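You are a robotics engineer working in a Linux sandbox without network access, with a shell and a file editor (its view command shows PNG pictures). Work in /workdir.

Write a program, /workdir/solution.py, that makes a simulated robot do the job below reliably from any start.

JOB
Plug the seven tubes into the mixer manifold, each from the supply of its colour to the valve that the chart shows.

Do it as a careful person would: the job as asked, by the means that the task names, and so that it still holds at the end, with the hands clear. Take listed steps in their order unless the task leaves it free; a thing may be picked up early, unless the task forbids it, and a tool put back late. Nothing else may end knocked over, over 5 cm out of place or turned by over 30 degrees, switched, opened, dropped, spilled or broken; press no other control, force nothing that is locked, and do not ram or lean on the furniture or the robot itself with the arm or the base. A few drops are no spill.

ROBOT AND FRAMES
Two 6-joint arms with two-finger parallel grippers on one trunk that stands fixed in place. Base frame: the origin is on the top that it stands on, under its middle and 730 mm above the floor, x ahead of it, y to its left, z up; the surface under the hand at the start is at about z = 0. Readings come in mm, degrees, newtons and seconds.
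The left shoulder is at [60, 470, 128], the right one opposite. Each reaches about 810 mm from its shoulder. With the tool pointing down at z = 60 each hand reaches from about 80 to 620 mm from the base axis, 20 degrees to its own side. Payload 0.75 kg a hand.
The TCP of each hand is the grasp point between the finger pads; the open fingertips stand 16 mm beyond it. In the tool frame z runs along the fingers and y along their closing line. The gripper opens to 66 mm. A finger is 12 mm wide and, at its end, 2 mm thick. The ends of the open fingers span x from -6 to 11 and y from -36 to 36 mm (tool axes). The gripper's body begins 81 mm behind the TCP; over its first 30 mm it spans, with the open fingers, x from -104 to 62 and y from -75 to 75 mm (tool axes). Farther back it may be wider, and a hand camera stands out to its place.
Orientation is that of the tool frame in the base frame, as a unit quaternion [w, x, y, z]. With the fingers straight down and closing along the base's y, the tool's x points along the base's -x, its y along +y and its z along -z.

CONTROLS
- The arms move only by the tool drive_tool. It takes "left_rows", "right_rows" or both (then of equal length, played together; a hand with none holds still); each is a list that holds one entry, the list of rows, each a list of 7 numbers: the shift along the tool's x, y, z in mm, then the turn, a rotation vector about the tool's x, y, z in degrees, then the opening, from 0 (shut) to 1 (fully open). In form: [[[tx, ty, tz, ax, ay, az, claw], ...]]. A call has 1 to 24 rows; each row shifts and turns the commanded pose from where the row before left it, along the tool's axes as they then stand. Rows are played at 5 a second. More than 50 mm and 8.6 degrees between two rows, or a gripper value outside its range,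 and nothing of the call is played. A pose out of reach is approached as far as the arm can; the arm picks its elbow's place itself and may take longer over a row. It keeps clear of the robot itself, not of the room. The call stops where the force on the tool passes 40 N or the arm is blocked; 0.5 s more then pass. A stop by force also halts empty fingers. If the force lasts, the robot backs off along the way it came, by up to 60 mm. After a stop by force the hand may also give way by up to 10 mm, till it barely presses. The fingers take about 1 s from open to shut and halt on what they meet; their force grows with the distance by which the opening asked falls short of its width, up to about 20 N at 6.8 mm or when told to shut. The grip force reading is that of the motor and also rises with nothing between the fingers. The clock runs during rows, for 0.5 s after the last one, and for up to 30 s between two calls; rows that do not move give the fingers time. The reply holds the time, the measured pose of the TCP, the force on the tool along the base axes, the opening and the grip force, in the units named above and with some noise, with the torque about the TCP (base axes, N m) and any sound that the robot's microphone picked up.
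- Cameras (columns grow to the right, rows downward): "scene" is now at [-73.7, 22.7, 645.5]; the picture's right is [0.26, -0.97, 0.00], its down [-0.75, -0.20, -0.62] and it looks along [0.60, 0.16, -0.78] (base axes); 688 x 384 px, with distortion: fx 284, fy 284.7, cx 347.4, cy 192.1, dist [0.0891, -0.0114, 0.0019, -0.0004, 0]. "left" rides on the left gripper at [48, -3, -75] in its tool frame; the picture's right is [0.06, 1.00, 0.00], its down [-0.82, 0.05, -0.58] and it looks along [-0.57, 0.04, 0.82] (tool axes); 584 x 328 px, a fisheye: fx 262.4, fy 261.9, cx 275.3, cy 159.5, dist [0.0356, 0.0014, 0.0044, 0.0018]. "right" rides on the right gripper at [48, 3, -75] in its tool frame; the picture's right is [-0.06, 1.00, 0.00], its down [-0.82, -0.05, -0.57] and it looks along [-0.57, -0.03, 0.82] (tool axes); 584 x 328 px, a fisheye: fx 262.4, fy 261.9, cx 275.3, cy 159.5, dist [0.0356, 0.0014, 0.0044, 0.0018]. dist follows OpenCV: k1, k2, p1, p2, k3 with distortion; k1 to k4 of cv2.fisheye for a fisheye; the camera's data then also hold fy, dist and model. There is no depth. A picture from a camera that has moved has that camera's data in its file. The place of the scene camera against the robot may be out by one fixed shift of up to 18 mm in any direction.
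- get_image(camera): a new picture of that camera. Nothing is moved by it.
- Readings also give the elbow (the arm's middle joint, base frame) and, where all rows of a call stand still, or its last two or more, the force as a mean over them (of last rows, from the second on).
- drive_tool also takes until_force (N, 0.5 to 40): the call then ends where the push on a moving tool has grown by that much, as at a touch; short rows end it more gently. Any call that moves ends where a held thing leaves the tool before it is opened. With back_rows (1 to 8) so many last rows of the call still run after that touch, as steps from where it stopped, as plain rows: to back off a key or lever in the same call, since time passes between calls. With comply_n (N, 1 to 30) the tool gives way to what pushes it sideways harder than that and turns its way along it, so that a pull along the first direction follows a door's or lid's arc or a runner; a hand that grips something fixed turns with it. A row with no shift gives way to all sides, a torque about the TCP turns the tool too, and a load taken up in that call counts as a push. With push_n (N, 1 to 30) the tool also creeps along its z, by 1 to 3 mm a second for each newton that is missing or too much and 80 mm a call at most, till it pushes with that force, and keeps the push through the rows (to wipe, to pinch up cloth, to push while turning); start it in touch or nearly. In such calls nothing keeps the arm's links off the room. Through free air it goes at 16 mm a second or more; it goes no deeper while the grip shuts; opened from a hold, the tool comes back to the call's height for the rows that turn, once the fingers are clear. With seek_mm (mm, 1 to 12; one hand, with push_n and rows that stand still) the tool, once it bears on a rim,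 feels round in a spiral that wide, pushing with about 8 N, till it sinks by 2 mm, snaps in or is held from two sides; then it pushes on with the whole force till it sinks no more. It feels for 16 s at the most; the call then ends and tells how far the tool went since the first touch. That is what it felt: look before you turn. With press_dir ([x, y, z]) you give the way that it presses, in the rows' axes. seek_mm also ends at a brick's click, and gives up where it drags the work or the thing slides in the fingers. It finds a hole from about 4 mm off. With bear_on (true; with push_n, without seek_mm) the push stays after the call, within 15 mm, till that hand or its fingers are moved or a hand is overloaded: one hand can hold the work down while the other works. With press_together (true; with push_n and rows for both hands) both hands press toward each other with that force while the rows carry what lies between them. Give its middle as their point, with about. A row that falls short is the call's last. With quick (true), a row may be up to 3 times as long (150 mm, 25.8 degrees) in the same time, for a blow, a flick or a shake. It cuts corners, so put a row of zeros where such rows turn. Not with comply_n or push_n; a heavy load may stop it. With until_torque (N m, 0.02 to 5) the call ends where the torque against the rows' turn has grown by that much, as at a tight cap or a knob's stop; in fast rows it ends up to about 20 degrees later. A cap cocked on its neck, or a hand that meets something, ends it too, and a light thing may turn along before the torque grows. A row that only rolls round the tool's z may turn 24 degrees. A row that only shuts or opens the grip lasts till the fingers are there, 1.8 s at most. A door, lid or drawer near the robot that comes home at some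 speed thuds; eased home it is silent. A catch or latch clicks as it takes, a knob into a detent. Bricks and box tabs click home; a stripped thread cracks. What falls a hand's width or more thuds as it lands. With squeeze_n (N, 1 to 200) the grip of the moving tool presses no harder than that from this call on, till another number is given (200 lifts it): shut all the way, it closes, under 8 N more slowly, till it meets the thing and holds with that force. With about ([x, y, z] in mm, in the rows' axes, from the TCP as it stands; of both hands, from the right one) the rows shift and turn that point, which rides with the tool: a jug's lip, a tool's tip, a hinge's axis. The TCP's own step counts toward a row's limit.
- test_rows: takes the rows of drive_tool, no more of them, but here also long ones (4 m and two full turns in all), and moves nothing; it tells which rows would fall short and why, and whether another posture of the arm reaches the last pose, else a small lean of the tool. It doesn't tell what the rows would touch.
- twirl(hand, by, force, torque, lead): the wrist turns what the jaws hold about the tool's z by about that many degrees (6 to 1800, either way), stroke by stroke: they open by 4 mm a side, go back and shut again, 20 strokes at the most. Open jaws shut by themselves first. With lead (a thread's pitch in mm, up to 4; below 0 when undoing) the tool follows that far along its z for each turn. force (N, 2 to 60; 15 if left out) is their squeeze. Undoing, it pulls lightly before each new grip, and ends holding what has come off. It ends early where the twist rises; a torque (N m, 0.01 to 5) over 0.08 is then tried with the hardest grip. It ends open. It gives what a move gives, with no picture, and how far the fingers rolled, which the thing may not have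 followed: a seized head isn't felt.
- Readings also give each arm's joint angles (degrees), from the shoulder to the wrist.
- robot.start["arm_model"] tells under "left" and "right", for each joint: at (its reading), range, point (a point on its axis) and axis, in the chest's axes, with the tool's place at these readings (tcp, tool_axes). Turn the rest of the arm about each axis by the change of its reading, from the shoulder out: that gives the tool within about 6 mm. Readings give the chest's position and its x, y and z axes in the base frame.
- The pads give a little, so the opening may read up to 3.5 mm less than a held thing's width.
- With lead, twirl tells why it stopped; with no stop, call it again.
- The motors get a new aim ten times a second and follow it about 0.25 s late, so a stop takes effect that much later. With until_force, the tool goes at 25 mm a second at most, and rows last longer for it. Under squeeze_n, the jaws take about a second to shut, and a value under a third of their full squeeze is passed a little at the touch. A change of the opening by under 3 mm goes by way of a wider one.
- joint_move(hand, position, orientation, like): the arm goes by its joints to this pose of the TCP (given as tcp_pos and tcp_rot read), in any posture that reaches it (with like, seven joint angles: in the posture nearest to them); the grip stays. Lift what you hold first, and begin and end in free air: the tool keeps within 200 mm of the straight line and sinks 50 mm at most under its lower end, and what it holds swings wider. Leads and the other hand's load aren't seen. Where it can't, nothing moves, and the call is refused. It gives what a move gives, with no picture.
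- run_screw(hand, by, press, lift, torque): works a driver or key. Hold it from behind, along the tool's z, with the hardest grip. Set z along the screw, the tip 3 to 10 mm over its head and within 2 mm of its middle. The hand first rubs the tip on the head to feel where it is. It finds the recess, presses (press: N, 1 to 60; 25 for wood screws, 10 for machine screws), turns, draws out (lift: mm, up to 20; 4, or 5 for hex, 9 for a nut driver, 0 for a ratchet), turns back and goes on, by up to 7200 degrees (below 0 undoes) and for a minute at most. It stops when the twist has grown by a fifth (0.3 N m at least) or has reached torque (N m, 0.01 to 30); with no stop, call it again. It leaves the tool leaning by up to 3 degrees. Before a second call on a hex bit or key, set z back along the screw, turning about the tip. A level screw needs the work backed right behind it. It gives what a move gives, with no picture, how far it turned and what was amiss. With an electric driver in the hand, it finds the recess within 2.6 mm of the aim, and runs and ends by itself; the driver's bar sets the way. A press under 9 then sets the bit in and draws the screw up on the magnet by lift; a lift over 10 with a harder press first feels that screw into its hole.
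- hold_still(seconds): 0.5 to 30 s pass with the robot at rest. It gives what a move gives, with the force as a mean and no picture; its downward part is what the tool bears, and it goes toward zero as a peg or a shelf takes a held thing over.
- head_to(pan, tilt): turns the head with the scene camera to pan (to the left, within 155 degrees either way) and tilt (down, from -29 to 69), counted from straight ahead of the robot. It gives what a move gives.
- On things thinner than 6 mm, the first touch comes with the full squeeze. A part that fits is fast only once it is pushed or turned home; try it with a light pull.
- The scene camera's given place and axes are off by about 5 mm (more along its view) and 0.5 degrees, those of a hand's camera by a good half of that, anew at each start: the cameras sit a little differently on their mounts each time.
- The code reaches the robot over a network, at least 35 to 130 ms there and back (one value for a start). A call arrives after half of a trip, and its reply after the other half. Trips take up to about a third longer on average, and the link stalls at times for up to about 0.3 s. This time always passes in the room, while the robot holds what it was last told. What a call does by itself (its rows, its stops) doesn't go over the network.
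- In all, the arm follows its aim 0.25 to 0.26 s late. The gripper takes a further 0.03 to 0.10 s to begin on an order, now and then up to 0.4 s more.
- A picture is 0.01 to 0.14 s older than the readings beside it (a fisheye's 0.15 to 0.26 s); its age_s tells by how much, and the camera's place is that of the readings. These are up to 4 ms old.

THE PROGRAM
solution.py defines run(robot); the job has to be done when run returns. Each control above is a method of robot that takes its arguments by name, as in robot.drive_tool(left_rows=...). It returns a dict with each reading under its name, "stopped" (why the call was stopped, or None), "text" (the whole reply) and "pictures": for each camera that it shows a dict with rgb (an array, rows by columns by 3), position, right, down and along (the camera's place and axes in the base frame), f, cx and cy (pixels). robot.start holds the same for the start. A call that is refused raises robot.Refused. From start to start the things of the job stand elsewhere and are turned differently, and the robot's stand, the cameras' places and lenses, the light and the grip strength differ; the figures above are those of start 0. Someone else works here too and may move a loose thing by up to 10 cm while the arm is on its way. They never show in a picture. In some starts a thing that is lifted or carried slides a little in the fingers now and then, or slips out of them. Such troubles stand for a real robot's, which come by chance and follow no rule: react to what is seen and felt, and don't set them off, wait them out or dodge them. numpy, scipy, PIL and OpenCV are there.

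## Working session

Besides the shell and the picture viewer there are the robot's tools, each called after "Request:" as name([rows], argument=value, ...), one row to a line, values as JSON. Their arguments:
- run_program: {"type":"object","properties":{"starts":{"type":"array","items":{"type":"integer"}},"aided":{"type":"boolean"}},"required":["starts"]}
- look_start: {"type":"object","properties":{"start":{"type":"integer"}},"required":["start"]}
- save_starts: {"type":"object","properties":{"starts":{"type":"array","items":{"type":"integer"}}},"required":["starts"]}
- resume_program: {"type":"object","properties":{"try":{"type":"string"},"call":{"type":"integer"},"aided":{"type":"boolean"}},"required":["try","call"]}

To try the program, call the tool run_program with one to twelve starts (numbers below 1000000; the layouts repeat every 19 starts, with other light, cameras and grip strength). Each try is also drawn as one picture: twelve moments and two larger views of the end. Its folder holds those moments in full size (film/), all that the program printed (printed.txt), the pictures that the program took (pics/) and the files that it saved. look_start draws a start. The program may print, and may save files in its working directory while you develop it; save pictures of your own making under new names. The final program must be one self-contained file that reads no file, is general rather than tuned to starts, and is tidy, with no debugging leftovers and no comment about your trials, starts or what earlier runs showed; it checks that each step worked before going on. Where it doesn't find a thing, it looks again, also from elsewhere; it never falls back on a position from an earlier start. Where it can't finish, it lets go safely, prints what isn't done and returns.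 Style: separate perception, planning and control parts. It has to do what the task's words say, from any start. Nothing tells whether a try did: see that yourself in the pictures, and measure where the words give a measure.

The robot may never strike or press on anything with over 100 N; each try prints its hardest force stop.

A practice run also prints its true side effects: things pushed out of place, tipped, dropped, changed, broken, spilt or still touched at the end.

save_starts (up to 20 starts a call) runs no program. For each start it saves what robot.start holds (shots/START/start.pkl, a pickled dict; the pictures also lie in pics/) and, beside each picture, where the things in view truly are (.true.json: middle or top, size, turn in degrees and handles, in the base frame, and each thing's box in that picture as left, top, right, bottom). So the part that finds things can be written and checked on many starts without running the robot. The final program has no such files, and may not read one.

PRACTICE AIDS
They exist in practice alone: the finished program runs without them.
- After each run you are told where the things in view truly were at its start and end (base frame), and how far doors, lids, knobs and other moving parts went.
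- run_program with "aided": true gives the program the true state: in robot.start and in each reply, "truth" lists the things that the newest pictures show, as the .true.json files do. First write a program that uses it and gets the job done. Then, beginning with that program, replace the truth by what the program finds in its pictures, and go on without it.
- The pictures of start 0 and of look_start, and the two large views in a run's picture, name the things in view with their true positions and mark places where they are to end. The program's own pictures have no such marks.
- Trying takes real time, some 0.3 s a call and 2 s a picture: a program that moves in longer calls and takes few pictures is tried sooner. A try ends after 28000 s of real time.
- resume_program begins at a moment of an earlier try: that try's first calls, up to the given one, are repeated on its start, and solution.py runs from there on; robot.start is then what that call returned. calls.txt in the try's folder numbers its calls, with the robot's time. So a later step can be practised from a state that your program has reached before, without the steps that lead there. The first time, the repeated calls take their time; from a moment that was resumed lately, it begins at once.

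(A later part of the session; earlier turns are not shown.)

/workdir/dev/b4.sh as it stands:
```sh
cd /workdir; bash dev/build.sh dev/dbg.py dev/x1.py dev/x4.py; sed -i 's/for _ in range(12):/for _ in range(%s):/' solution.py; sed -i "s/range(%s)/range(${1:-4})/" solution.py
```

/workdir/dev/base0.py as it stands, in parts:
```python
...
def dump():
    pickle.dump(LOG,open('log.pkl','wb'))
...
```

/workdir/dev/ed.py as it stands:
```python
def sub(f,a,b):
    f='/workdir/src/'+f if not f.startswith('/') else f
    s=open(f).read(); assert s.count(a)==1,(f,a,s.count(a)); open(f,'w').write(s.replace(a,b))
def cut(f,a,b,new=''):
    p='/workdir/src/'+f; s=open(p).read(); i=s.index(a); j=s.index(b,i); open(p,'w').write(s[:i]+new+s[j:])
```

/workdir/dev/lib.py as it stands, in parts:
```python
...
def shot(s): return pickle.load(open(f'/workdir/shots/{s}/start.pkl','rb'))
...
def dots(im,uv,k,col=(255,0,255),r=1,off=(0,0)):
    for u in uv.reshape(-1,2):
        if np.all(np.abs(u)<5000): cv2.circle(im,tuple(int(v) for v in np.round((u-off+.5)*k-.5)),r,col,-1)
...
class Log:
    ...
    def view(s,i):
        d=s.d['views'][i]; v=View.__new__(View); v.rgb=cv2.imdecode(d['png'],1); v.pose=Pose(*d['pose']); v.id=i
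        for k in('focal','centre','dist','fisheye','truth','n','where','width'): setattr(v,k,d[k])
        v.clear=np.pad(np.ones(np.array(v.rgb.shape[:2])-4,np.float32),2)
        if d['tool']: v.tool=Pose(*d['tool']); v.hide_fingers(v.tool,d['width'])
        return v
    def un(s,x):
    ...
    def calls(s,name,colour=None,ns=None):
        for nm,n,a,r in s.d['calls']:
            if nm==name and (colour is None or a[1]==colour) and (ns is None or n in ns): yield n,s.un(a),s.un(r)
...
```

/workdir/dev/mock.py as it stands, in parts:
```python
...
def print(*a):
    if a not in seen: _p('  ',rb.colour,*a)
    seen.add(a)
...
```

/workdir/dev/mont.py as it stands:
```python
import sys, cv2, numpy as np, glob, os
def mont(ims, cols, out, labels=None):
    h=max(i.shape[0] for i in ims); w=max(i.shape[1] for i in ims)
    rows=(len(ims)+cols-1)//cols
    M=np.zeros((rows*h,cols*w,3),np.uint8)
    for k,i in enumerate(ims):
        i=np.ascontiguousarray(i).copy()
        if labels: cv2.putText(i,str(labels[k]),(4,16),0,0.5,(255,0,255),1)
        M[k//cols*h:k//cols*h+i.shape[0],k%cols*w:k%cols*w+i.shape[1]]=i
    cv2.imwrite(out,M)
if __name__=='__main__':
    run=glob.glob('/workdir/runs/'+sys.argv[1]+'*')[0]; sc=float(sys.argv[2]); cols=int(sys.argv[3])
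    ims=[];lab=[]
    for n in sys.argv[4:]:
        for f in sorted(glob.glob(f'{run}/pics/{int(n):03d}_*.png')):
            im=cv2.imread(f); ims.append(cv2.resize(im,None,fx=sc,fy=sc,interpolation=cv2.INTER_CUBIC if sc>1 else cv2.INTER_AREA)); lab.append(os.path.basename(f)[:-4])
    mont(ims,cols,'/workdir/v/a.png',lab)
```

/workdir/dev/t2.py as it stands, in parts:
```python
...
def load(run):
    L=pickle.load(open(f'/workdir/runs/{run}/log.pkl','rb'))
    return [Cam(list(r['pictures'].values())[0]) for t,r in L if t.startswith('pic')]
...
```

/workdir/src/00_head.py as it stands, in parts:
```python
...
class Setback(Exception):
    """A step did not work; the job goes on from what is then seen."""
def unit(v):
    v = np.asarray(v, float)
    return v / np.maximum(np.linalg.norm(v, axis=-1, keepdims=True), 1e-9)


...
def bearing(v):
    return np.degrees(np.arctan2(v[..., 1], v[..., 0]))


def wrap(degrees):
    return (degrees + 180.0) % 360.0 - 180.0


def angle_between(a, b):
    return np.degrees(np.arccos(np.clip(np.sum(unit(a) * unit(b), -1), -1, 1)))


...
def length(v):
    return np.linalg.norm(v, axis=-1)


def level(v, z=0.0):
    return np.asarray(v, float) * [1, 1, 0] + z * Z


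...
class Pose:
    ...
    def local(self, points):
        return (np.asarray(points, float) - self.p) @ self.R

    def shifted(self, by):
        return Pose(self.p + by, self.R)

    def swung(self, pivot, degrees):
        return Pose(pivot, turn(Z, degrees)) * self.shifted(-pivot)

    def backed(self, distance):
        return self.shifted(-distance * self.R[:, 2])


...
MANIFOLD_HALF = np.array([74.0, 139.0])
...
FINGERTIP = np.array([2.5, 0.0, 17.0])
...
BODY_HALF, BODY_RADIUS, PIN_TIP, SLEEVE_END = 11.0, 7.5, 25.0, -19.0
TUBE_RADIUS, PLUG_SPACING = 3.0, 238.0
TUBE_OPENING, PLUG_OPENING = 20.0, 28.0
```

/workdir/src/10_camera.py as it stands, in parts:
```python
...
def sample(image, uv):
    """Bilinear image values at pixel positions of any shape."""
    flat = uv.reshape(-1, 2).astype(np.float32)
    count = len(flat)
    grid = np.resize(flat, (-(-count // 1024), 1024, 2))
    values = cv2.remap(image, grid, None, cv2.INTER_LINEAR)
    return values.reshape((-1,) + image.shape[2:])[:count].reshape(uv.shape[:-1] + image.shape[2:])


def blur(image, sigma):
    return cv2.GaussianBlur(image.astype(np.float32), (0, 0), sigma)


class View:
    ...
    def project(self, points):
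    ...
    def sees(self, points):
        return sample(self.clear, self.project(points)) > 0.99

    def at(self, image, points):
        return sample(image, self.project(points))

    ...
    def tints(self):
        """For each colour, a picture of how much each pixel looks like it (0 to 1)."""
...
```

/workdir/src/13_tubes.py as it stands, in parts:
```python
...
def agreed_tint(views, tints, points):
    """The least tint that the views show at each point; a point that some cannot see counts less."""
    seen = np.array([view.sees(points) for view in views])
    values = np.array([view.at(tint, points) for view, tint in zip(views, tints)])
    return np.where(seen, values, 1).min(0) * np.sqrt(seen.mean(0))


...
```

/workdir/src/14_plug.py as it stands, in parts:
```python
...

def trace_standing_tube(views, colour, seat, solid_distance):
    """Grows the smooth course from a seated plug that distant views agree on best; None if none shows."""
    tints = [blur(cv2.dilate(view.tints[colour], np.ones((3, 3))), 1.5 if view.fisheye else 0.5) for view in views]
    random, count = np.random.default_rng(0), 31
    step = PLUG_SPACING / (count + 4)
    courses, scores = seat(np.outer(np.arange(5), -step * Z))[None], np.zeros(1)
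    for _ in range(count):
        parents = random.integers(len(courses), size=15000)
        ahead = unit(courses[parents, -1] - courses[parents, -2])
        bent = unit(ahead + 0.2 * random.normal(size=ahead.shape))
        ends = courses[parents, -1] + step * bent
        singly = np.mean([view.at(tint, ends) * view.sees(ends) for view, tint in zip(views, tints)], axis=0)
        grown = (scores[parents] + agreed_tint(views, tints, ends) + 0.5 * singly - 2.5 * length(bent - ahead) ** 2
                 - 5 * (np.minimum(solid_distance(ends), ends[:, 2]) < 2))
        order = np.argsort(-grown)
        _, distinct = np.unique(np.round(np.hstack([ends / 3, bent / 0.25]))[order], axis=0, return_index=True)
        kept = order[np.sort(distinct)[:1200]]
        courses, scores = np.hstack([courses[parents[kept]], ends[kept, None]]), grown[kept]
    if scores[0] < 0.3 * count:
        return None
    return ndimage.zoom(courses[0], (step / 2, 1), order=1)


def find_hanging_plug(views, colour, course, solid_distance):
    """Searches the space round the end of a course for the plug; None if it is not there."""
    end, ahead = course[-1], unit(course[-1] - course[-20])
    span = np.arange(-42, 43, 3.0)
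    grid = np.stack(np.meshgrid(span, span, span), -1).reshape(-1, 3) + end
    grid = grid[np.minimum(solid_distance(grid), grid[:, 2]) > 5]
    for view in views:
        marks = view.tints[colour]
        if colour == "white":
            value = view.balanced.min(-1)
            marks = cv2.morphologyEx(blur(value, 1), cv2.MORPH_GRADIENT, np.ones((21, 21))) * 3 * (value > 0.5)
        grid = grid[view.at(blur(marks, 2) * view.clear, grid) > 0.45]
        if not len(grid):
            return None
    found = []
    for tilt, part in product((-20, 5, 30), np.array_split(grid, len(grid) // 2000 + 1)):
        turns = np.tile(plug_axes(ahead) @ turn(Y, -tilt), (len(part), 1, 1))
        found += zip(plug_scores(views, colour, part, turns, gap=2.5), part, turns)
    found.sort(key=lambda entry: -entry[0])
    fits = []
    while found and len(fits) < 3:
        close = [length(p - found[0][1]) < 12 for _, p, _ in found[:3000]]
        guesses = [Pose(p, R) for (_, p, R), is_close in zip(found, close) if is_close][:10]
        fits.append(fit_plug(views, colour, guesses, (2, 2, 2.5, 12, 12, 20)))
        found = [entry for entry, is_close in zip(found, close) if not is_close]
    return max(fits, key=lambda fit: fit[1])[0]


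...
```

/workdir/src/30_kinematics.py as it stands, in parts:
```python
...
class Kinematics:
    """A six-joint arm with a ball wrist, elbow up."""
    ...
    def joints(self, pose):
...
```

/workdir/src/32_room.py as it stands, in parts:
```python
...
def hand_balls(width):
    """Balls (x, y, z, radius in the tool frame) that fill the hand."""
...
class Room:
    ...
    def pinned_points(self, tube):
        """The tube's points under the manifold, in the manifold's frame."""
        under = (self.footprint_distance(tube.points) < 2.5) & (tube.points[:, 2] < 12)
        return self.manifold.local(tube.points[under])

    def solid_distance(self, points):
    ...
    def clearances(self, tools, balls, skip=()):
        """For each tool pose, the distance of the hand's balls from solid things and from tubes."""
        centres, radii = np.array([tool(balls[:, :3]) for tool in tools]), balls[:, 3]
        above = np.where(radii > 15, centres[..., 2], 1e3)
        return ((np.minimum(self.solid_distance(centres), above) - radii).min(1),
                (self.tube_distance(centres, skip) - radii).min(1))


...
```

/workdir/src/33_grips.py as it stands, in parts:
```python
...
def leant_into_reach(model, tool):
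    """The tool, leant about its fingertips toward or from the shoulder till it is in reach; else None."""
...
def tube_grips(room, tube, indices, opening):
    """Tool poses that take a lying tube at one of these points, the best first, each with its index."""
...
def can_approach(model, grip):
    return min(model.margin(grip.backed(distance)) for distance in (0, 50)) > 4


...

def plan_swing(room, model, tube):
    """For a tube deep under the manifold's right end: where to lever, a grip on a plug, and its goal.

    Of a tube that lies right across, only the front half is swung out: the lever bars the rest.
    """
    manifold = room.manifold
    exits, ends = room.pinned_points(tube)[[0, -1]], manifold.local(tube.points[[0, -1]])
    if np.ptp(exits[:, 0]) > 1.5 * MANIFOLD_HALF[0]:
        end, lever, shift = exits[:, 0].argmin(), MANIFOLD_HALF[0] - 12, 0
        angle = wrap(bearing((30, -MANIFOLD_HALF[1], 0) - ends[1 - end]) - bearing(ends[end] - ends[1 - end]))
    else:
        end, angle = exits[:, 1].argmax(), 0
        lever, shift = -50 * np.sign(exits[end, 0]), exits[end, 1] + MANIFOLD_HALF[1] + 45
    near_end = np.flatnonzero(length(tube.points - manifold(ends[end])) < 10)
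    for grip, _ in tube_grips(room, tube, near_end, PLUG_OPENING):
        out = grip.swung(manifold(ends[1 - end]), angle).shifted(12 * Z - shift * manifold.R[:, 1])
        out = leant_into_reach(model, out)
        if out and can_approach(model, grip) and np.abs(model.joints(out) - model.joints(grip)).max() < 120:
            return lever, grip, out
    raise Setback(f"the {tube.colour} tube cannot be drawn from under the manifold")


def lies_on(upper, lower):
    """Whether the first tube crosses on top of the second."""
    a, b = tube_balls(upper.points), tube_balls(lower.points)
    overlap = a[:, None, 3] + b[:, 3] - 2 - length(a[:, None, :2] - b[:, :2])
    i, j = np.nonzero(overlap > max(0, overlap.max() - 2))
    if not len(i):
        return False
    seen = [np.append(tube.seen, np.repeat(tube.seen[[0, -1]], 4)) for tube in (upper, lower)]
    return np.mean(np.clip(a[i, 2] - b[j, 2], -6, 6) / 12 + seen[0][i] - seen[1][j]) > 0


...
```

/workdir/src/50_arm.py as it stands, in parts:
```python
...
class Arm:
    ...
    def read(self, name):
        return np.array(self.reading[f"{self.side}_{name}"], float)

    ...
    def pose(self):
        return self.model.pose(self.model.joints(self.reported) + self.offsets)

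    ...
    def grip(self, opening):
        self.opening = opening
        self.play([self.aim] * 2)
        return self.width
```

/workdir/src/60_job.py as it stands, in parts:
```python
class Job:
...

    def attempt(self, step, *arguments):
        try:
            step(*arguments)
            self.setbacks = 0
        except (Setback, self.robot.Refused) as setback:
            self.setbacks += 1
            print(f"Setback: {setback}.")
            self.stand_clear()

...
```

```bash
cd /workdir && cat > dev/t27.py <<'E'
exec(open('/workdir/dev/lib.py').read())
import matplotlib; matplotlib.use('Agg')
E
python3 -c "import matplotlib" 2>&1; cat > dev/t27.py <<'E'
exec(open('/workdir/dev/lib.py').read())
ims=[];lab=[]
for run in sys.argv[1:]:
    L=Log(run); im=np.full((420,500,3),255,np.uint8)
    px=lambda p:np.round(np.c_[250+1.3*p[:,0],60-1.3*(p[:,1]+20)]).astype(np.int32)
    cv2.polylines(im,[px(np.array([[-74,139],[-74,-139],[74,-139],[74,139]]))],True,(0,0,0),1)
    cols=[(0,0,255),(0,160,0),(255,0,0),(255,0,255),(0,160,255),(100,100,100)]
    k=0
    for n,a,r in L.calls('trace_tube','green'):
        if len(a[0])<2 or r is None or k>4: continue
        p=a[3].local(r.points); cv2.polylines(im,[px(p)],False,cols[k],2); print(run,n,p[0],p[-1]); k+=1
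    ims.append(im);lab.append(run)
mont(ims,3,'/workdir/v/a.png',lab)
E
python3 dev/t27.py 042_start{103,122,141,160,179,198}
```

```text
Traceback (most recent call last):
  File "<string>", line 1, in <module>
    import matplotlib
ModuleNotFoundError: No module named 'matplotlib'
042_start103 40 [-112.92  -79.96  -28.  ] [113.69 -72.59 -20.48]
042_start103 73 [ -65.61 -219.9   -35.61] [108.85 -68.08 -30.22]
042_start103 207 [-117.56 -259.7   -27.66] [  94.73 -155.76  -27.02]
042_start103 211 [-119.43 -261.65  -11.42] [  89.64 -159.25  -22.46]
042_start103 236 [-115.92 -258.2   -27.45] [  96.53 -154.88  -27.94]
042_start122 40 [-114.41  -79.93  -29.66] [116.45 -72.33 -25.46]
042_start122 73 [ -62.51 -211.14  -31.29] [ 92.63 -51.34 -16.93]
042_start122 120 [-115.37 -121.89  -34.16] [ 111.6  -171.49  -34.62]
042_start141 40 [-111.3   -80.13  -27.62] [116.31 -72.29 -26.32]
042_start141 79 [ -66.33 -221.74  -31.68] [101.08 -69.36 -21.64]
042_start141 207 [-103.57 -266.15  -25.99] [  99.79 -144.72  -29.55]
042_start141 211 [ -97.98 -264.57  -19.36] [ 110.05 -160.79  -27.37]
042_start141 230 [-104.52 -266.77  -22.66] [  97.17 -145.23  -29.56]
042_start160 40 [-112.9   -79.57  -28.99] [115.87 -71.83 -24.03]
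042_start160 76 [ -60.81 -217.4   -32.2 ] [ 93.88 -55.93 -18.51]
042_start160 119 [-105.41 -179.19  -35.61] [ 120.84 -154.05  -34.98]
042_start160 496 [-127.86 -194.74  -27.73] [ 104.46 -204.72  -27.93]
042_start160 512 [-135.1  -197.34  -27.71] [-162.74   34.28  -26.62]
042_start179 40 [-113.11  -80.36  -27.86] [114.72 -72.2  -22.12]
042_start179 75 [ -65.73 -218.45  -34.45] [105.71 -66.02 -21.89]
042_start179 220 [ -85.05 -258.51  -25.87] [ 128.68 -157.73  -23.13]
042_start179 224 [ -92.69 -260.88  -21.52] [ 119.57 -158.82  -25.52]
042_start179 250 [ -86.96 -258.95  -25.87] [ 126.88 -158.23  -22.12]
042_start198 40 [-115.63  -80.11  -31.23] [115.02 -72.51 -24.22]
042_start198 77 [ -68.15 -220.64  -34.94] [109.39 -68.82 -28.08]
042_start198 215 [ -95.7  -251.53  -27.29] [ 121.34 -156.9   -27.8 ]
042_start198 219 [ -97.12 -255.22  -23.72] [ 117.97 -157.04  -26.31]
042_start198 243 [ -95.67 -251.52  -27.29] [ 121.69 -157.8   -27.72]
```

View /workdir/v/a.png

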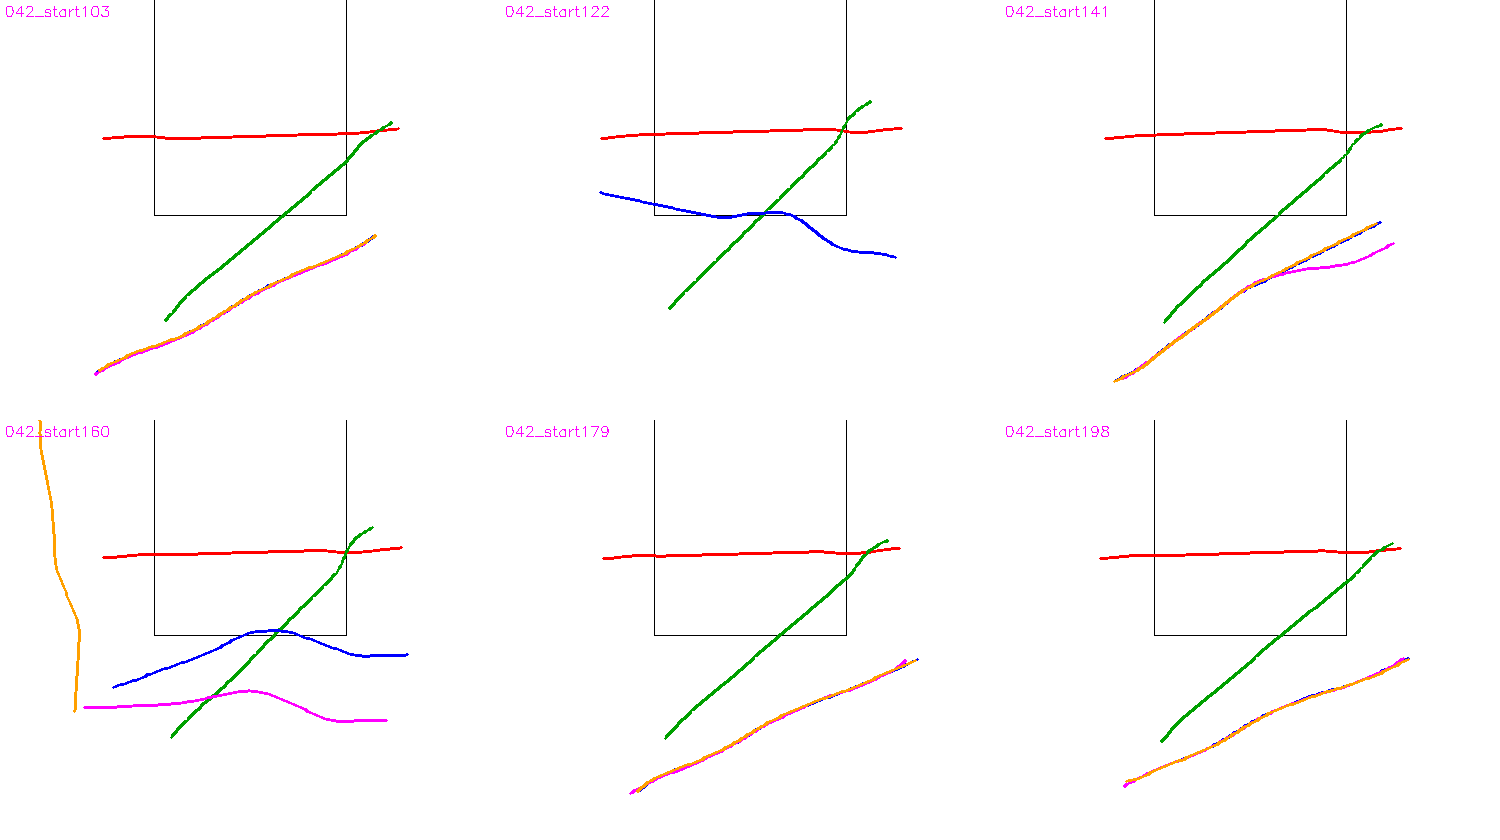

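```bash
cd /workdir && python3 - <<'E'
exec(open('dev/ed.py').read())
sub('33_grips.py','''        end, lever, shift = exits[:, 0].argmin(), MANIFOLD_HALF[0] - 12, 0
        angle = wrap(bearing((30, -MANIFOLD_HALF[1], 0) - ends[1 - end]) - bearing(ends[end] - ends[1 - end]))
    else:
        end, angle = exits[:, 1].argmax(), 0
        lever, shift = -50 * np.sign(exits[end, 0]), exits[end, 1] + MANIFOLD_HALF[1] + 45
''','''        end, lever, past = exits[:, 0].argmin(), MANIFOLD_HALF[0] - 12, (30, -MANIFOLD_HALF[1], 0)
    else:
        end = exits[:, 1].argmax()
        lever, past = -50 * np.sign(exits[end, 0]), (exits[end, 0], -MANIFOLD_HALF[1] - 28, 0)
    angle = wrap(bearing(past - ends[1 - end]) - bearing(ends[end] - ends[1 - end]))
''')
sub('33_grips.py','''        out = grip.swung(manifold(ends[1 - end]), angle).shifted(12 * Z - shift * manifold.R[:, 1])
        out = leant_into_reach(model, out)
        if out and can_approach(model, grip) and np.abs(model.joints(out) - model.joints(grip)).max() < 120:
''','''        out = leant_into_reach(model, grip.swung(manifold(ends[1 - end]), angle).shifted(12 * Z))
        if (out and can_approach(model, grip) and room.clearances([out], hand_balls(PLUG_OPENING))[0].min() > 0
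                and np.abs(model.joints(out) - model.joints(grip)).max() < 120):
''')
sub('10_camera.py','''(-(-count // 1024), 1024, 2))''','''(count // 1024 + 1, 1024, 2))''')
E
cat > dev/t28.py <<'E'
exec(open('/workdir/dev/lib.py').read())
K=Kinematics(shot(8),'left')
print(sample(np.ones((5,5),np.float32),np.zeros((0,2))).shape, sample(np.ones((5,5,3),np.float32),np.zeros((0,2))).shape)
for run in sys.argv[1:]:
    L=Log(run)
    for n,a,r in L.calls('plan_swing'):
        room,_,t=a
        try:
            lv,g,o=plan_swing(room,K,t)
            print(run,n,lv,room.manifold.local(g(FINGERTIP)),room.manifold.local(o(FINGERTIP)),np.ravel(room.clearances([g,o,o.backed(50)],hand_balls(28),[t.colour])),g.R[:,2],o.R[:,2],room.manifold.local(room.chart.p))
        except Setback as e: print(run,n,e)
E
python3 dev/t28.py 042_start{103,122,141,160,179,198}
```

```text
(0,) (0, 3)
042_start103 40 62.0 [-111.23  -79.76  -33.93] [ -62.53 -212.51  -24.51] [ 24.87  47.38  65.25 101.46  15.48  58.66] [ 0.  0. -1.] [ 0.  0. -1.] [163.15 -21.12 -35.07]
042_start103 73 -50.0 [108.85 -67.96 -35.99] [ 151.02 -138.97  -25.37] [ 12.55  10.01  40.71 148.08 111.88 129.11] [ 0.  0. -1.] [ 0.12 -0.12 -0.98] [163.15 -21.12 -35.07]
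042_start122 40 62.0 [-112.51  -79.68  -36.39] [ -64.98 -212.24  -26.7 ] [ 25.62  47.12  64.13 101.    13.31  56.12] [ 0.  0. -1.] [ 0.  0. -1.] [162.05 -21.17 -34.81]
042_start122 73 -50.0 [ 92.64 -51.23 -22.64] [ 148.11 -138.58  -12.11] [  4.96  10.63  35.08 171.68 115.37 142.7 ] [-0.22 -0.13 -0.97] [-0.02 -0.26 -0.97] [162.05 -21.17 -34.81]
042_start122 120 62.0 [-113.41 -122.25  -37.16] [-102.4   -86.45  -24.5 ] [ 24.23  12.3   32.36  76.36 114.56 135.54] [ 0.  0. -1.] [ 0.  0. -1.] [162.05 -21.17 -34.81]
042_start141 40 62.0 [-111.3   -80.    -34.62] [ -63.88 -211.63  -25.  ] [ 24.68  46.46  64.18 100.59  15.02  58.4 ] [ 0.  0. -1.] [ 0.  0. -1.] [166.42 -21.98 -35.5 ]
042_start141 79 -50.0 [101.09 -69.25 -27.35] [ 144.09 -138.24  -16.58] [ 16.22  17.05  41.35 154.34 113.09 139.49] [-0.24 -0.1  -0.97] [-0.02 -0.25 -0.97] [166.42 -21.98 -35.5 ]
042_start160 40 62.0 [-111.06  -79.32  -36.68] [ -62.95 -211.74  -27.22] [ 24.52  46.21  63.47 101.85  14.63  56.53] [ 0.  0. -1.] [ 0.  0. -1.] [166.03 -23.05 -35.42]
042_start160 76 -50.0 [ 93.88 -55.84 -23.01] [ 147.93 -137.12  -12.55] [  8.8    0.1   16.64 170.92 117.77 152.22] [-0.44 -0.24 -0.87] [-0.16 -0.37 -0.92] [166.03 -23.05 -35.42]
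042_start179 40 62.0 [-111.29  -80.07  -35.77] [ -62.9  -212.21  -25.92] [ 24.17  47.31  64.51 100.9   14.73  56.56] [ 0.  0. -1.] [ 0.  0. -1.] [162.25 -25.22 -34.02]
042_start179 75 -50.0 [105.73 -65.9  -28.89] [ 149.94 -140.22  -18.05] [ 11.64  16.38  46.91 151.7  110.93 129.59] [ 0.  0. -1.] [ 0.12 -0.12 -0.98] [162.25 -25.22 -34.02]
042_start198 40 62.0 [-111.89  -79.68  -36.16] [ -63.89 -212.29  -26.37] [ 25.21  47.04  64.25 100.94  13.79  56.26] [ 0.  0. -1.] [ 0.  0. -1.] [167.23 -19.99 -34.57]
042_start198 77 -50.0 [109.41 -68.69 -35.53] [ 150.65 -138.82  -24.67] [ 14.03  12.2   43.   148.39 111.57 129.15] [ 0.  0. -1.] [ 0.12 -0.12 -0.98] [167.23 -19.99 -34.57]
```

```bash
cd /workdir && python3 - <<'E'
exec(open('dev/ed.py').read())
cut('33_grips.py','def plan_swing','def lies_on','''def plan_swing(room, model, tube):
    """For a tube deep under the manifold's right end: where to lever, a grip on a plug, and its goal.

    That plug swings round the other one, so that the tube stays straight. Of a tube that lies
    right across, only the front half is swung out: the lever bars the rest.
    """
    exits = room.pinned_points(tube)[[0, -1]]
    if np.ptp(exits[:, 0]) > 1.5 * MANIFOLD_HALF[0] and exits[:, 1].min() > 3 - MANIFOLD_HALF[1]:
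        end, lever, past = exits[:, 0].argmin(), MANIFOLD_HALF[0] - 12, (30, -MANIFOLD_HALF[1], 0)
    else:
        end = exits[:, 1].argmax()
        lever, past = -50 * np.sign(exits[end, 0]), (exits[end, 0], -MANIFOLD_HALF[1] - 28, 0)
    plug, pivot = tube.points[[-end, end - 1]]
    ahead = unit(level(room.manifold(past) - pivot))
    too_far = max(3 - room.solid_distance(pivot + (length(plug - pivot) + PIN_TIP) * ahead), 0)
    for grip, _ in tube_grips(room, tube, np.flatnonzero(length(tube.points - plug) < 10), PLUG_OPENING):
        out = grip.swung(pivot, bearing(ahead) - bearing(plug - pivot))
        out = leant_into_reach(model, out.shifted((10 - out(FINGERTIP)[2]) * Z - too_far * ahead))
        if (out and can_approach(model, grip) and room.clearances([out], hand_balls(PLUG_OPENING))[0].min() > 0
                and np.abs(model.joints(out) - model.joints(grip)).max() < 120):
            return lever, grip, out
    raise Setback(f"the {tube.colour} tube cannot be drawn from under the manifold")


''')
E
python3 dev/t28.py 042_start{103,122,141,160,179,198}
cat > dev/t29.py <<'E'
exec(open('/workdir/dev/lib.py').read())
from multiprocessing import Pool
def job(d):
    L=Log(os.path.basename(d)); out=[]
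    C=L.d['calls']; room=None
    for k,(nm,n,a,r) in enumerate(C):
        if nm=='plan_carry': room=L.un(a[0])
        if nm=='trace_standing_tube':
            nxt=[c for c in C[k:] if c[0]=='find_hanging_plug' and c[2][1]==a[1] and c[3] is not None]
            if not nxt: continue
            a=L.un(a); P=L.un(nxt[0][3])
            V=[]
            for v in a[0]:
                t=v.tints[a[1]]; v.__dict__.pop('balanced',None); v.tints={a[1]:t}; v.truth=None; V.append(v)
            out.append((L.name,n,V,a[1],a[2],room,P))
    return out
if __name__=='__main__':
    R=sum(Pool(6).map(job,sorted(glob.glob('/workdir/runs/042_*'))),[])
    pickle.dump(R,open('/workdir/dev/stand.pkl','wb')); print(len(R))
E
nproc; time python3 dev/t29.py
```

```text
(0,) (0, 3)
042_start103 40 62.0 [-111.23  -79.76  -33.93] [ -63.04 -211.78  -28.83] [ 24.87  45.99  62.88 101.46  13.68  54.57] [ 0.  0. -1.] [ 0.  0. -1.] [163.15 -21.12 -35.07]
042_start103 73 -50.0 [108.85 -67.96 -35.99] [ 138.1  -142.84  -27.45] [ 12.55  20.09  50.69 148.08 100.54 118.74] [ 0.  0. -1.] [ 0.12 -0.13 -0.98] [163.15 -21.12 -35.07]
042_start122 40 62.0 [-112.51  -79.68  -36.39] [ -65.46 -211.58  -28.68] [ 25.62  46.2   62.75 101.    12.63  54.25] [ 0.  0. -1.] [ 0.  0. -1.] [162.05 -21.17 -34.81]
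042_start122 73 -50.0 [ 92.64 -51.23 -22.64] [ 136.7  -141.58  -27.03] [  4.96  12.27  36.51 171.68 103.4  127.76] [-0.22 -0.13 -0.97] [-0.02 -0.26 -0.96] [162.05 -21.17 -34.81]
042_start122 120 50.0 [-113.41 -122.25  -37.16] [-118.65 -165.32  -27.95] [24.23 34.56 47.62 76.36 42.48 70.68] [ 0.  0. -1.] [ 0.  0. -1.] [162.05 -21.17 -34.81]
042_start141 40 62.0 [-111.3   -80.    -34.62] [ -64.38 -210.91  -29.18] [ 24.68  45.14  61.87 100.59  13.24  54.44] [ 0.  0. -1.] [ 0.  0. -1.] [166.42 -21.98 -35.5 ]
042_start141 79 -50.0 [101.09 -69.25 -27.35] [ 141.25 -138.44  -27.67] [ 16.22  13.65  37.9  154.34 109.51 132.78] [-0.24 -0.1  -0.97] [-0.02 -0.25 -0.97] [166.42 -21.98 -35.5 ]
042_start160 40 62.0 [-111.06  -79.32  -36.68] [ -63.48 -211.02  -29.2 ] [ 24.52  45.24  62.04 101.85  14.06  54.69] [ 0.  0. -1.] [ 0.  0. -1.] [166.03 -23.05 -35.42]
042_start160 76 -50.0 [ 93.89 -55.82 -24.21] [ 143.22 -137.87  -27.66] [  6.77  13.22  37.19 167.9  110.67 134.1 ] [-0.23 -0.12 -0.97] [-0.02 -0.26 -0.97] [166.03 -23.05 -35.42]
042_start179 40 62.0 [-111.29  -80.07  -35.77] [ -63.3  -211.66  -27.92] [ 24.17  46.47  63.21 100.9   14.11  54.71] [ 0.  0. -1.] [ 0.  0. -1.] [162.25 -25.22 -34.02]
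042_start179 75 -50.0 [105.73 -65.9  -28.89] [ 139.68 -143.15  -26.13] [ 11.64  21.22  51.67 151.7   99.51 118.38] [ 0.  0. -1.] [ 0.12 -0.12 -0.98] [162.25 -25.22 -34.02]
042_start198 40 62.0 [-111.89  -79.68  -36.16] [ -64.36 -211.65  -28.36] [ 25.21  46.12  62.88 100.94  13.12  54.4 ] [ 0.  0. -1.] [ 0.  0. -1.] [167.23 -19.99 -34.57]
042_start198 77 -50.0 [109.41 -68.69 -35.53] [ 139.78 -142.09  -26.74] [ 14.03  20.47  51.18 148.39 101.89 120.24] [ 0.  0. -1.] [ 0.12 -0.12 -0.98] [167.23 -19.99 -34.57]
2
79
real	0m32.756s
user	0m41.636s
sys	0m5.629s
```

```bash
cd /workdir && cat > dev/t30.py <<'E'
exec(open('/workdir/dev/lib.py').read())
from multiprocessing import Pool
R=pickle.load(open('/workdir/dev/stand.pkl','rb'))
def trace(views, colour, seat, solid_distance, mode):
    tints = [blur(cv2.dilate(view.tints[colour], np.ones((3, 3))), 1.5 if view.fisheye else 0.5) for view in views]
    random, count = np.random.default_rng(0), 31
    step = PLUG_SPACING / (count + 4)
    courses, scores = seat(np.outer(np.arange(5), -step * Z))[None], np.zeros(1)
    for _ in range(count):
        parents = random.integers(len(courses), size=15000)
        ahead = unit(courses[parents, -1] - courses[parents, -2])
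        bent = unit(ahead + 0.2 * random.normal(size=ahead.shape))
        ends = courses[parents, -1] + step * bent
        s = np.sort([view.at(tint, ends) * view.sees(ends) for view, tint in zip(views, tints)], axis=0)
        singly = np.dot(mode, s)
        grown = (scores[parents] + agreed_tint(views, tints, ends) + singly - 2.5 * length(bent - ahead) ** 2
                 - 5 * (np.minimum(solid_distance(ends), ends[:, 2]) < 2))
        order = np.argsort(-grown)
        _, distinct = np.unique(np.round(np.hstack([ends / 3, bent / 0.25]))[order], axis=0, return_index=True)
        kept = order[np.sort(distinct)[:1200]]
        courses, scores = np.hstack([courses[parents[kept]], ends[kept, None]]), grown[kept]
    return courses[0], scores[0], np.array([view.at(tint, courses[0]) * view.sees(courses[0]) for view, tint in zip(views, tints)]), np.array([view.sees(courses[0]) for view in views])
if __name__=='__main__':
    for name,n,V,c,seat,room,P in R:
        if name.endswith('160') and c=='blue':
            for mode in ([1/6]*3,[0,.5,0],[0,.5,.1]):
                C,s,T,S=trace(V,c,seat,room.solid_distance,mode); print(n,mode,C[-1],P.p,s)
                if mode[0] or not mode[2]:
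                    for t,ss in zip(T,S): print('   ',''.join(str(min(9,int(x*10))) if k else '-' for x,k in zip(t,ss)))
E
time python3 dev/t30.py
```

```text
328 [0.16666666666666666, 0.16666666666666666, 0.16666666666666666] [251.44 100.41 216.89] [219.3  148.55  45.96] 21.20346403729887
    999971069999999999976799998403899999
    899999999999999999965899999999980000
    999999999999999999981000000000000000
328 [0, 0.5, 0] [240.41 121.22 172.68] [219.3  148.55  45.96] 22.28788146704965
    999972079999888999987778999605999000
    899999999999999999998789999999999000
    999999989999999999995000000000000000
328 [0, 0.5, 0.1] [251.71 105.89 218.3 ] [219.3  148.55  45.96] 25.244187938712944
339 [0.16666666666666666, 0.16666666666666666, 0.16666666666666666] [276.83 111.61 241.75] [219.3  148.55  45.96] 21.223201663734528
    999983059999999999888999999864100000
    999999999999999999867899999999999999
    99999997999999999993000000000-------
339 [0, 0.5, 0] [255.6  112.76 231.75] [219.3  148.55  45.96] 22.59559944122721
    999983059999999999999999999988776410
    999999999999999999999999999999898000
    999999979999999999600000000000000000
339 [0, 0.5, 0.1] [262.53 115.65 234.38] [219.3  148.55  45.96] 25.81680670597519
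351 [0.16666666666666666, 0.16666666666666666, 0.16666666666666666] [217.76 145.94  51.03] [219.3  148.55  45.96] 37.4387500843396
    999972058999999800399999999999999999
    999999999999999999999999999999999999
    999999999999999998999999999999999999
351 [0, 0.5, 0] [216.53 152.09  43.18] [219.3  148.55  45.96] 38.42520510783321
    999972078999998002999999999999999999
    999999999999999999999999999999999999
    999999999989999999999999999999999999
351 [0, 0.5, 0.1] [222.24 146.3   41.66] [219.3  148.55  45.96] 41.216901798169474
real	0m21.702s
user	0m17.487s
sys	0m0.675s
```

```bash
cd /workdir && cat > dev/t31.py <<'E'
__name__='x'
exec(open('/workdir/dev/t30.py').read())
Q=[r for r in R if r[0].endswith('160') and r[3]=='blue']
name,n,V,c,seat,room,P=Q[-1]
C=trace(V,c,seat,room.solid_distance,[1/6]*3)[0]
ims=[]
for name,n,V,c,seat,room,P in Q:
    G=trace(V,c,seat,room.solid_distance,[1/6]*3)[0]
    for v in V:
        t=blur(cv2.dilate(v.tints[c], np.ones((3, 3))), 1.5 if v.fisheye else 0.5)
        print(n,''.join(str(min(9,int(x*10))) if k else '-' for x,k in zip(v.at(t,C),v.sees(C))),v.pose.p)
        im=v.rgb[:,:,::-1].copy(); dots(im,v.project(C),1); dots(im,v.project(G),1,(0,255,255)); ims.append(im[:300,40:540])
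print(np.round(angle_between(np.diff(C,axis=0)[1:],np.diff(C,axis=0)[:-1])))
mont(ims[:3],3,'/workdir/v/a.png')
E
python3 dev/t31.py
```

```text
328 999972058999999900399999999999999999 [-74.12  33.27 629.98]
328 899999999999999998999999999999999999 [317.01  88.31 326.58]
328 999999968999999999999999999999999999 [256.89 158.88 330.52]
339 999982058899999900499999999999999999 [-74.12  33.27 629.98]
339 999999999999999999999999999999999999 [305.76  96.58 327.15]
339 999999857899999999999999999999999999 [249.85 166.62 327.97]
351 999972058999999800399999999999999999 [-74.12  33.27 629.98]
351 999999999999999999999999999999999999 [345.14  69.4  327.29]
351 999999999999999998999999999999999999 [345.26 159.13 328.54]
[ 0.  0.  0. 26. 17.  7. 23.  6.  7. 10.  9.  4.  4. 12. 26. 19.  9.  6.  1.  1.  1.  7.  7.  6.  7.  5.  2.  6.  4.  3.  8.  4.  4.  2.]
```

```bash
cd /workdir && cat > dev/t32.py <<'E'
exec(open('/workdir/dev/lib.py').read())
from multiprocessing import Pool
import inspect
R=pickle.load(open('/workdir/dev/stand.pkl','rb'))
src=open('/workdir/src/14_plug.py').read(); src=src[src.index('def trace_standing_tube'):src.index('def find_hanging_plug')]
src=src[:src.index('    if scores[0] <')]+'    return courses[0],scores[0]\n'
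F=[]
for a,b,k in ((3,0.25,1200),(4.5,0.4,1200),(4,0.5,2000)):
    exec(src.replace('ends / 3, bent / 0.25',f'ends / {a}, bent / {b}').replace(':1200',f':{k}')); F.append(trace_standing_tube)
def job(i):
    name,n,V,c,seat,room,P=R[i]
    o=[]
    for f in F:
        C,s=f(V,c,seat,room.solid_distance); o+=[length(C[-1]-P.p),s]
    return o
cv2.setNumThreads(0)
O=np.array(Pool(2).map(job,range(len(R))))
print(O.mean(0),O.max(0),O.min(0))
for r,o in zip(R,O):
    if o[::2].max()>22: print(r[0],r[1],r[3],o)
E
time OMP_NUM_THREADS=1 python3 dev/t32.py
```

```text
[13.31 38.97  8.61 38.79  8.59 38.3 ] [207.39  45.32  27.32  45.28  30.28  44.4 ] [ 2.48 21.01  2.27 20.84  1.84 20.46]
042_start160 328 blue [180.46  21.2    9.16  37.47   8.79  36.53]
042_start160 339 blue [207.39  21.22   3.77  36.96   6.39  37.  ]
042_start160 458 orange [25.24 39.68 25.69 39.18 16.08 38.55]
042_start179 502 green [39.85 28.2  27.32 27.88 14.89 27.32]
042_start198 376 orange [25.13 40.79 14.06 40.25 30.28 39.71]
042_start36 329 orange [23.73 38.81 17.1  37.9  16.61 37.64]
real	4m24.656s
user	7m10.623s
sys	0m1.820s
```

```bash
cd /workdir && python3 - <<'E'
exec(open('dev/ed.py').read())
sub('14_plug.py','ends / 3, bent / 0.25','ends / 4.5, bent / 0.4')
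sub('60_job.py','''    def attempt(self, step, *arguments):
        try:
            step(*arguments)
            self.setbacks = 0
        except (Setback, self.robot.Refused) as setback:''','''    def attempt(self, step, *arguments):
        """Runs a step; a refused call or a picture that gives nothing to reckon with is a setback too."""
        try:
            step(*arguments)
            self.setbacks = 0
        except (Setback, self.robot.Refused, ValueError, LookupError, cv2.error) as setback:''')
E
cat src/11_manifold.py src/12_chart.py src/30_kinematics.py src/31_calibration.py; bash dev/b4.sh 4
```

```text
# ---- The manifold ----

def find_manifold(view):
    """Searches the whole table for the two rows of rings; None if they are not in view."""
    step = 2.0
    grid = level_grid((60, 720), (-400, 640), MANIFOLD_HEIGHT, step)
    uv = view.project(grid)
    top = sample(blur(view.rgb, 0.6), uv)
    radius = np.hypot(*np.mgrid[-10:11, -10:11]) * step
    ring = blur((radius > HOLE_RADIUS) & (radius < RING_RADIUS), 0.7)
    light = np.log(top.max(-1) + 15)
    match = np.pad(cv2.matchTemplate(light, ring, cv2.TM_CCOEFF_NORMED), 10)
    match = blur(cv2.dilate(np.clip(match, 0, 1) ** 3 * sample(view.clear, uv), np.ones((3, 3))), 0.8)
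    best, pose = 2.5, None
    for yaw in np.arange(-90, 90, 1.5):
        R = turn(Z, yaw)
        offsets = np.round(SOCKETS.reshape(-1, 3) @ R.T / step).astype(int)
        votes = sum(np.roll(match, (-i, -j), (0, 1)) for i, j, _ in offsets)
        if votes.max() > best:
            best, pose = votes.max(), Pose(grid[np.unravel_index(votes.argmax(), votes.shape)], R)
    if pose is None:
        return None
    colourful = np.ptp(ring_colours(view, pose), axis=-1).mean(-1)
    if colourful[VALVE] > colourful[SUPPLY]:
        pose = Pose(pose.p, pose.R @ turn(Z, 180))
    return fit_manifold(view, pose, (), (15.0, 0.4))


def ring_colours(view, pose):
    return np.median(view.at(view.balanced, pose(SOCKETS[:, :, None] + 9.5 * heading(np.arange(0, 360, 20)))), axis=2)


def track_manifold(view, guess, supplies, taken, reach):
    """Finds the manifold in a hand's picture within reach of a guess; colours tell the rings apart."""
    spokes = heading(np.arange(22.5, 360, 45))
    spots = SOCKETS[:, :, None] + np.multiply.outer([10.5, 17.5], spokes)[:, None, None]
    paints = np.array([[PAINTS[name] for name in supplies], [PAINTS["white"]] * 7])[:, :, None]
    shifts = level_grid((-reach, reach + 1), (-reach, reach + 1), 0, 3).reshape(-1, 3)
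    wide = (-1, 0, 1) if reach > 15 else (0,)
    best, pose = 0.0, None
    for rise, yaw in product(wide, wide):
        turned = guess * Pose(10.0 * rise * Z, turn(Z, 4 * yaw))
        uv = view.project(turned(spots[:, None] + shifts[:, None, None, None]))
        ring, ground = sample(view.balanced, uv) + 0.05
        seen = sample(view.clear, uv).min(0)
        match = np.clip(np.log(ring.max(-1) / ground.max(-1)), -0.3, 0.5) * ramp(angle_between(ring, paints), 22, 8)
        scores = ((match - 0.15) * seen).sum((1, 2, 3))
        if scores.max() > best:
            best, pose = scores.max(), Pose(turned(shifts[scores.argmax()]), turned.R)
    for slack in ((20.0, 6.0),) * 2 if reach > 15 else ((3.0, 0.3),):
        pose = pose and fit_manifold(view, pose, taken, slack)
    return pose


def ring_outline(taken):
    """Points on the rings' borders, with the directions that lead from ring to dark."""
    points, outward = [], []
    for socket in np.ndindex(2, 7):
        spokes = heading(np.arange(0, 360, 10))
        points.append(SOCKETS[socket] + RING_RADIUS * spokes)
        outward.append(spokes)
        if socket not in taken:
            points.append(SOCKETS[socket] + HOLE_RADIUS * spokes[::3])
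            outward.append(-spokes[::3])
    return np.concatenate(points), np.concatenate(outward)


def fit_manifold(view, guess, taken, slack):
    """Fits the ring borders near a guess; slack is how far (mm, degrees) that is trusted."""
    points, outward = ring_outline(taken)
    rgb = blur(view.rgb, 0.6)
    light = rgb.max(-1) + 0.5 * np.maximum(rgb[..., 0] - rgb[..., 2], 0)

    def profile(pose, base, offsets):
        uv = view.project(pose(base[..., None, :] + offsets[:, None] * outward[:, None]))
        return uv, sample(light, uv), sample(view.clear, uv).min(-1) > 0.99

    shifts = level_grid((-3, 4), (-3, 4), 0, 1.5).reshape(-1, 3)
    _, values, seen = profile(guess, points + shifts[:, None], np.array([-2.0, 2.0]))
    contrast = np.clip(np.log((values[..., 0] + 10) / (values[..., 1] + 10)), -0.3, 0.5)
    x = np.append(shifts[(contrast * seen).sum(-1).argmax()], np.zeros(3))
    pivot = points[seen.any(0)].mean(0) if seen.any() else np.zeros(3)

    def moved(x):
        R = turn_by(x[3:])
        return guess * Pose(x[:3] + pivot - R @ pivot, R)

    rows = np.arange(len(points))
    for span in (4.0, 3.0, 2.5, 2.5):
        uv, values, seen = profile(moved(x), points, np.linspace(-span, span, 21))
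        fall = values[:, :-2] - values[:, 2:]
        k = fall[:, 1:-1].argmax(1) + 1
        a, b, c = fall[rows, k - 1], fall[rows, k], fall[rows, k + 1]
        part = np.clip(0.5 * (a - c) / np.minimum(a - 2 * b + c, -1e-3), -1, 1)
        edge = uv[rows, k + 1] + part[:, None] * (uv[rows, k + 2] - uv[rows, k]) / 2
        along = view.project(moved(x)(points + np.cross(Z, outward))) - uv[:, 10]
        normal = unit(along[:, ::-1] * [1, -1])
        good = seen & (values[:, :3].mean(1) > 1.25 * values[:, -3:].mean(1) + 8)
        if good.sum() < 25:
            return None

        def misfit(x):
            return ((view.project(moved(x)(points[good])) - edge[good]) * normal[good]).sum(1)

        def residuals(x):
            r, soft = misfit(x), span / 5
            return np.concatenate([np.sign(r) * soft * np.sqrt(np.log1p((r / soft) ** 2)),
                                   x[:3] / slack[0], x[3:] / slack[1]])

        x = least_squares(residuals, x, max_nfev=25).x
    agree = np.sum(np.abs(misfit(x)) < 0.9)
    return moved(x) if agree >= max(25, 0.25 * seen.sum()) else None


def shifted_manifold(view, last):
    """Where the scene picture shows the dark top now, if that is clearly not where it last was."""
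    rim = np.array([(x, y, 0) for x, y in product(np.linspace(-1, 1, 9), np.linspace(-1, 1, 13)) if 1 in (abs(x), abs(y))])
    inside, outside = (rim * np.append(MANIFOLD_HALF + margin, 0) for margin in (-7, 9))
    dark = ramp(view.balanced.min(-1), 0.7, 0.45)

    def scores(R, places):
        inner, outer = (view.at(dark, places[:, None] + points @ R.T) for points in (inside, outside))
        return (inner - 0.5 * outer).mean(1)

    best, pose = scores(last.R, last.p + level_grid((-6, 7), (-6, 7), 0, 3).reshape(-1, 3)).max() + 0.1, None
    places = last.p + level_grid((-120, 121), (-120, 121), 0, 4).reshape(-1, 3)
    for yaw in range(-30, 31, 3):
        found = scores(turn(Z, yaw) @ last.R, places)
        if found.max() > best:
            best, pose = found.max(), Pose(places[found.argmax()], turn(Z, yaw) @ last.R)
    return pose


def hole_contrasts(view, manifold):
    """For each socket, how much darker its middle is than the ring all round it."""
    middles = SOCKETS[:, :, None] + level_grid((-3, 4), (-3, 4), 0, 1).reshape(-1, 3)
    spots = manifold(middles[..., None, :] + np.multiply.outer([1.5, 7], heading(np.arange(0, 360, 30)))[:, None, None, None])
    hole, ring = view.at(view.balanced.max(-1), spots) + 0.02
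    return ((1 - hole.mean(-1) / ring.min(-1)) * view.sees(spots[1]).all(-1)).max(-1)


# ---- The chart ----

def name_colours(samples):
    """Gives each of seven colour samples a different one of the seven names."""
    logs = [np.log(np.array(c) + 0.15) for c in (samples, list(PAINTS.values()))]
    seen, known = (c - c.mean(0) for c in logs)
    return [COLOURS[i] for i in linear_sum_assignment(length(seen[:, None] - known) ** 2)[1]]


def read_chart(view):
    """The chart's pose and the colours that end at valves 1 to 7; None if it is not in view."""
    paper = blur(view.balanced.min(-1), 1.0)
    beside = np.array([[0, 0, 0], [0, 25.5, 0], [0, -25.5, 0]])

    def best(feet, yaws):
        found = []
        for yaw in yaws:
            R = turn(Z, yaw) @ turn(Y, -CHART_SLOPE)
            values = view.at(paper, feet[:, None, None, None] + (DISCS[:, :, None] + beside) @ R.T)
            blank = values[..., 1:].min(-1)
            scores = (np.clip(blank - values[..., 0], -0.1, 0.8) + 0.3 * ramp(blank, 0.6, 0.9)).sum((1, 2))
            found.append((scores.max(), yaw, Pose(feet[scores.argmax()], R)))
        return max(found, key=lambda entry: entry[0])

    _, yaw, pose = best(level_grid((250, 800), (-250, 550), 0, 8).reshape(-1, 3), range(-36, 37, 4))
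    score, _, pose = best(pose.p + level_grid((-10, 11), (-10, 11), 0, 2).reshape(-1, 3), range(yaw - 4, yaw + 5))
    spots = pose(DISCS[VALVE])
    valves = name_colours(view.at(view.balanced, spots))
    legible = all(view.at(view.tints[colour], spot) > 0.3 for colour, spot in zip(valves, spots) if colour != "white")
    return (pose, valves) if legible and score > 10 else None


# ======================================================================================
# Planning
# ======================================================================================

class Kinematics:
    """A six-joint arm with a ball wrist, elbow up."""

    def __init__(self, start, side):
        model = start["arm_model"][side]
        point, at = np.array(model["point"], float), model["at"]
        self.shoulder = point[1] + np.round(start["chest position"])
        self.sense = np.sign(model["axis"][0][2])
        self.lengths = np.linalg.norm(np.diff([point[1], point[3], point[5], model["tcp"]], axis=0), axis=1)
        upper = turn(Z, -self.sense * at[0]) @ (point[3] - point[1])
        self.crank = np.degrees(np.arctan2(upper[0], upper[2])) - at[1]
        self.limits = np.delete(model["range"], 2, axis=0)

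    def pose(self, q):
        waist = turn(Z, self.sense * q[0])
        upper, fore = waist @ turn(Y, q[1] + self.crank), waist @ turn(Y, q[1] + q[2])
        R = fore @ turn(Z, self.sense * q[3]) @ turn(Y, q[4]) @ turn(Z, self.sense * q[5])
        return Pose(self.shoulder + self.lengths @ [upper[:, 2], fore[:, 2], R[:, 2]], R)

    def joints(self, pose):
        a, b, c = self.lengths
        wrist = pose.p - c * pose.R[:, 2] - self.shoulder
        d = np.clip(np.linalg.norm(wrist), 50, a + b - 0.01)
        slope = angle_between(wrist, Z)
        upper = slope - np.degrees(np.arccos((a * a + d * d - b * b) / (2 * a * d)))
        fore = slope + np.degrees(np.arccos((b * b + d * d - a * a) / (2 * b * d)))
        W = (turn(Z, bearing(wrist)) @ turn(Y, fore)).T @ pose.R
        return np.array([self.sense * bearing(wrist), upper - self.crank, fore - upper + self.crank,
                         self.sense * bearing(W[:, 2]), angle_between(W[:, 2], Z),
                         self.sense * bearing(W[2] * [-1, 1, 1])])

    def torques(self, q, force):
        """The joint torques (N m) with which the tool exerts this force."""
        levers = [self.pose(q + 0.01 * joint).p for joint in np.eye(6)] - self.pose(q).p
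        return levers @ force / np.radians(0.01) / 1000

    def margin(self, pose):
        """Degrees left to a joint limit, a stretched or folded arm, a straight wrist or the wall."""
        q = self.joints(pose)
        elbow = self.shoulder + self.lengths[0] * np.sin(np.radians(q[1])) * heading(self.sense * q[0])
        wrist = pose.p - self.lengths[2] * pose.R[:, 2]
        return min((q - self.limits[:, 0]).min(), (self.limits[:, 1] - q).min(), q[2] - self.crank - 15, 162 - q[2],
                   q[4] - 10, (SIDE_WALL - 60 - elbow[1]) / 5, (length(level(wrist - self.shoulder)) - 60) / 3)


def grip_axes(pin, side, slant):
    """Tool axes for a plug whose pin points along pin, with the hand slanted toward side."""
    pin = unit(pin)
    side = unit(side - np.dot(side, pin) * pin)
    c, s = np.cos(np.radians(slant)), np.sin(np.radians(slant))
    z, x = c * pin - s * side, -s * pin - c * side
    return np.column_stack([x, np.cross(z, x), z])


def upright_axes(camera_bearing, lean=0.0):
    """Fingers down, the camera on the given side of them; they lean toward it by lean."""
    return turn(Z, camera_bearing) @ turn(Y, -lean) @ np.diag([1.0, -1.0, -1.0])


def calibrate(model, mount, sightings, manifold, known):
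    """Joint offsets, camera mount and manifold pose that agree best with the sightings.

    A sighting is the joint readings and the camera's pose against the manifold. With known,
    the manifold's pose is trusted.
    """
    trust = np.array([1.0 if known else 0.2, 0.4, 0.4, 3, 3, 3] + [2.5] * 3 + [0.25] * 3
                     + ([3, 3, 1, 0.4, 0.4, 0.5] if known else [20, 20, 1, 0.5, 0.5, 3]))

    def unpack(x):
        return (x[:6], Pose(x[6:9], turn_by(x[9:12])) * mount,
                Pose(manifold.p + x[12:15], turn_by(x[15:]) @ manifold.R))

    def misfits(x):
        offsets, camera, board = unpack(x)
        errors = [(board * seen * camera.inverse()).inverse() * model.pose(q + offsets) for q, seen in sightings]
        return np.array([np.append(e.p, 3 * turn_vector(e.R)) for e in errors])

    x = least_squares(lambda x: np.append(misfits(x) / 0.3, x / trust), np.zeros(18), loss="soft_l1", f_scale=2).x
    return (*unpack(x), length(misfits(x)))


def waist_offsets(shoulders, manifolds):
    """An arm cannot see how far its waist is off; these two turns make the arms agree on the manifold."""
    left, right = (np.cross(Z, manifold.p - shoulder)[:2] for shoulder, manifold in zip(shoulders, manifolds))
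    return np.degrees(np.linalg.solve(np.column_stack([left, -right]), (manifolds[1].p - manifolds[0].p)[:2]))
1930 solution.py
```

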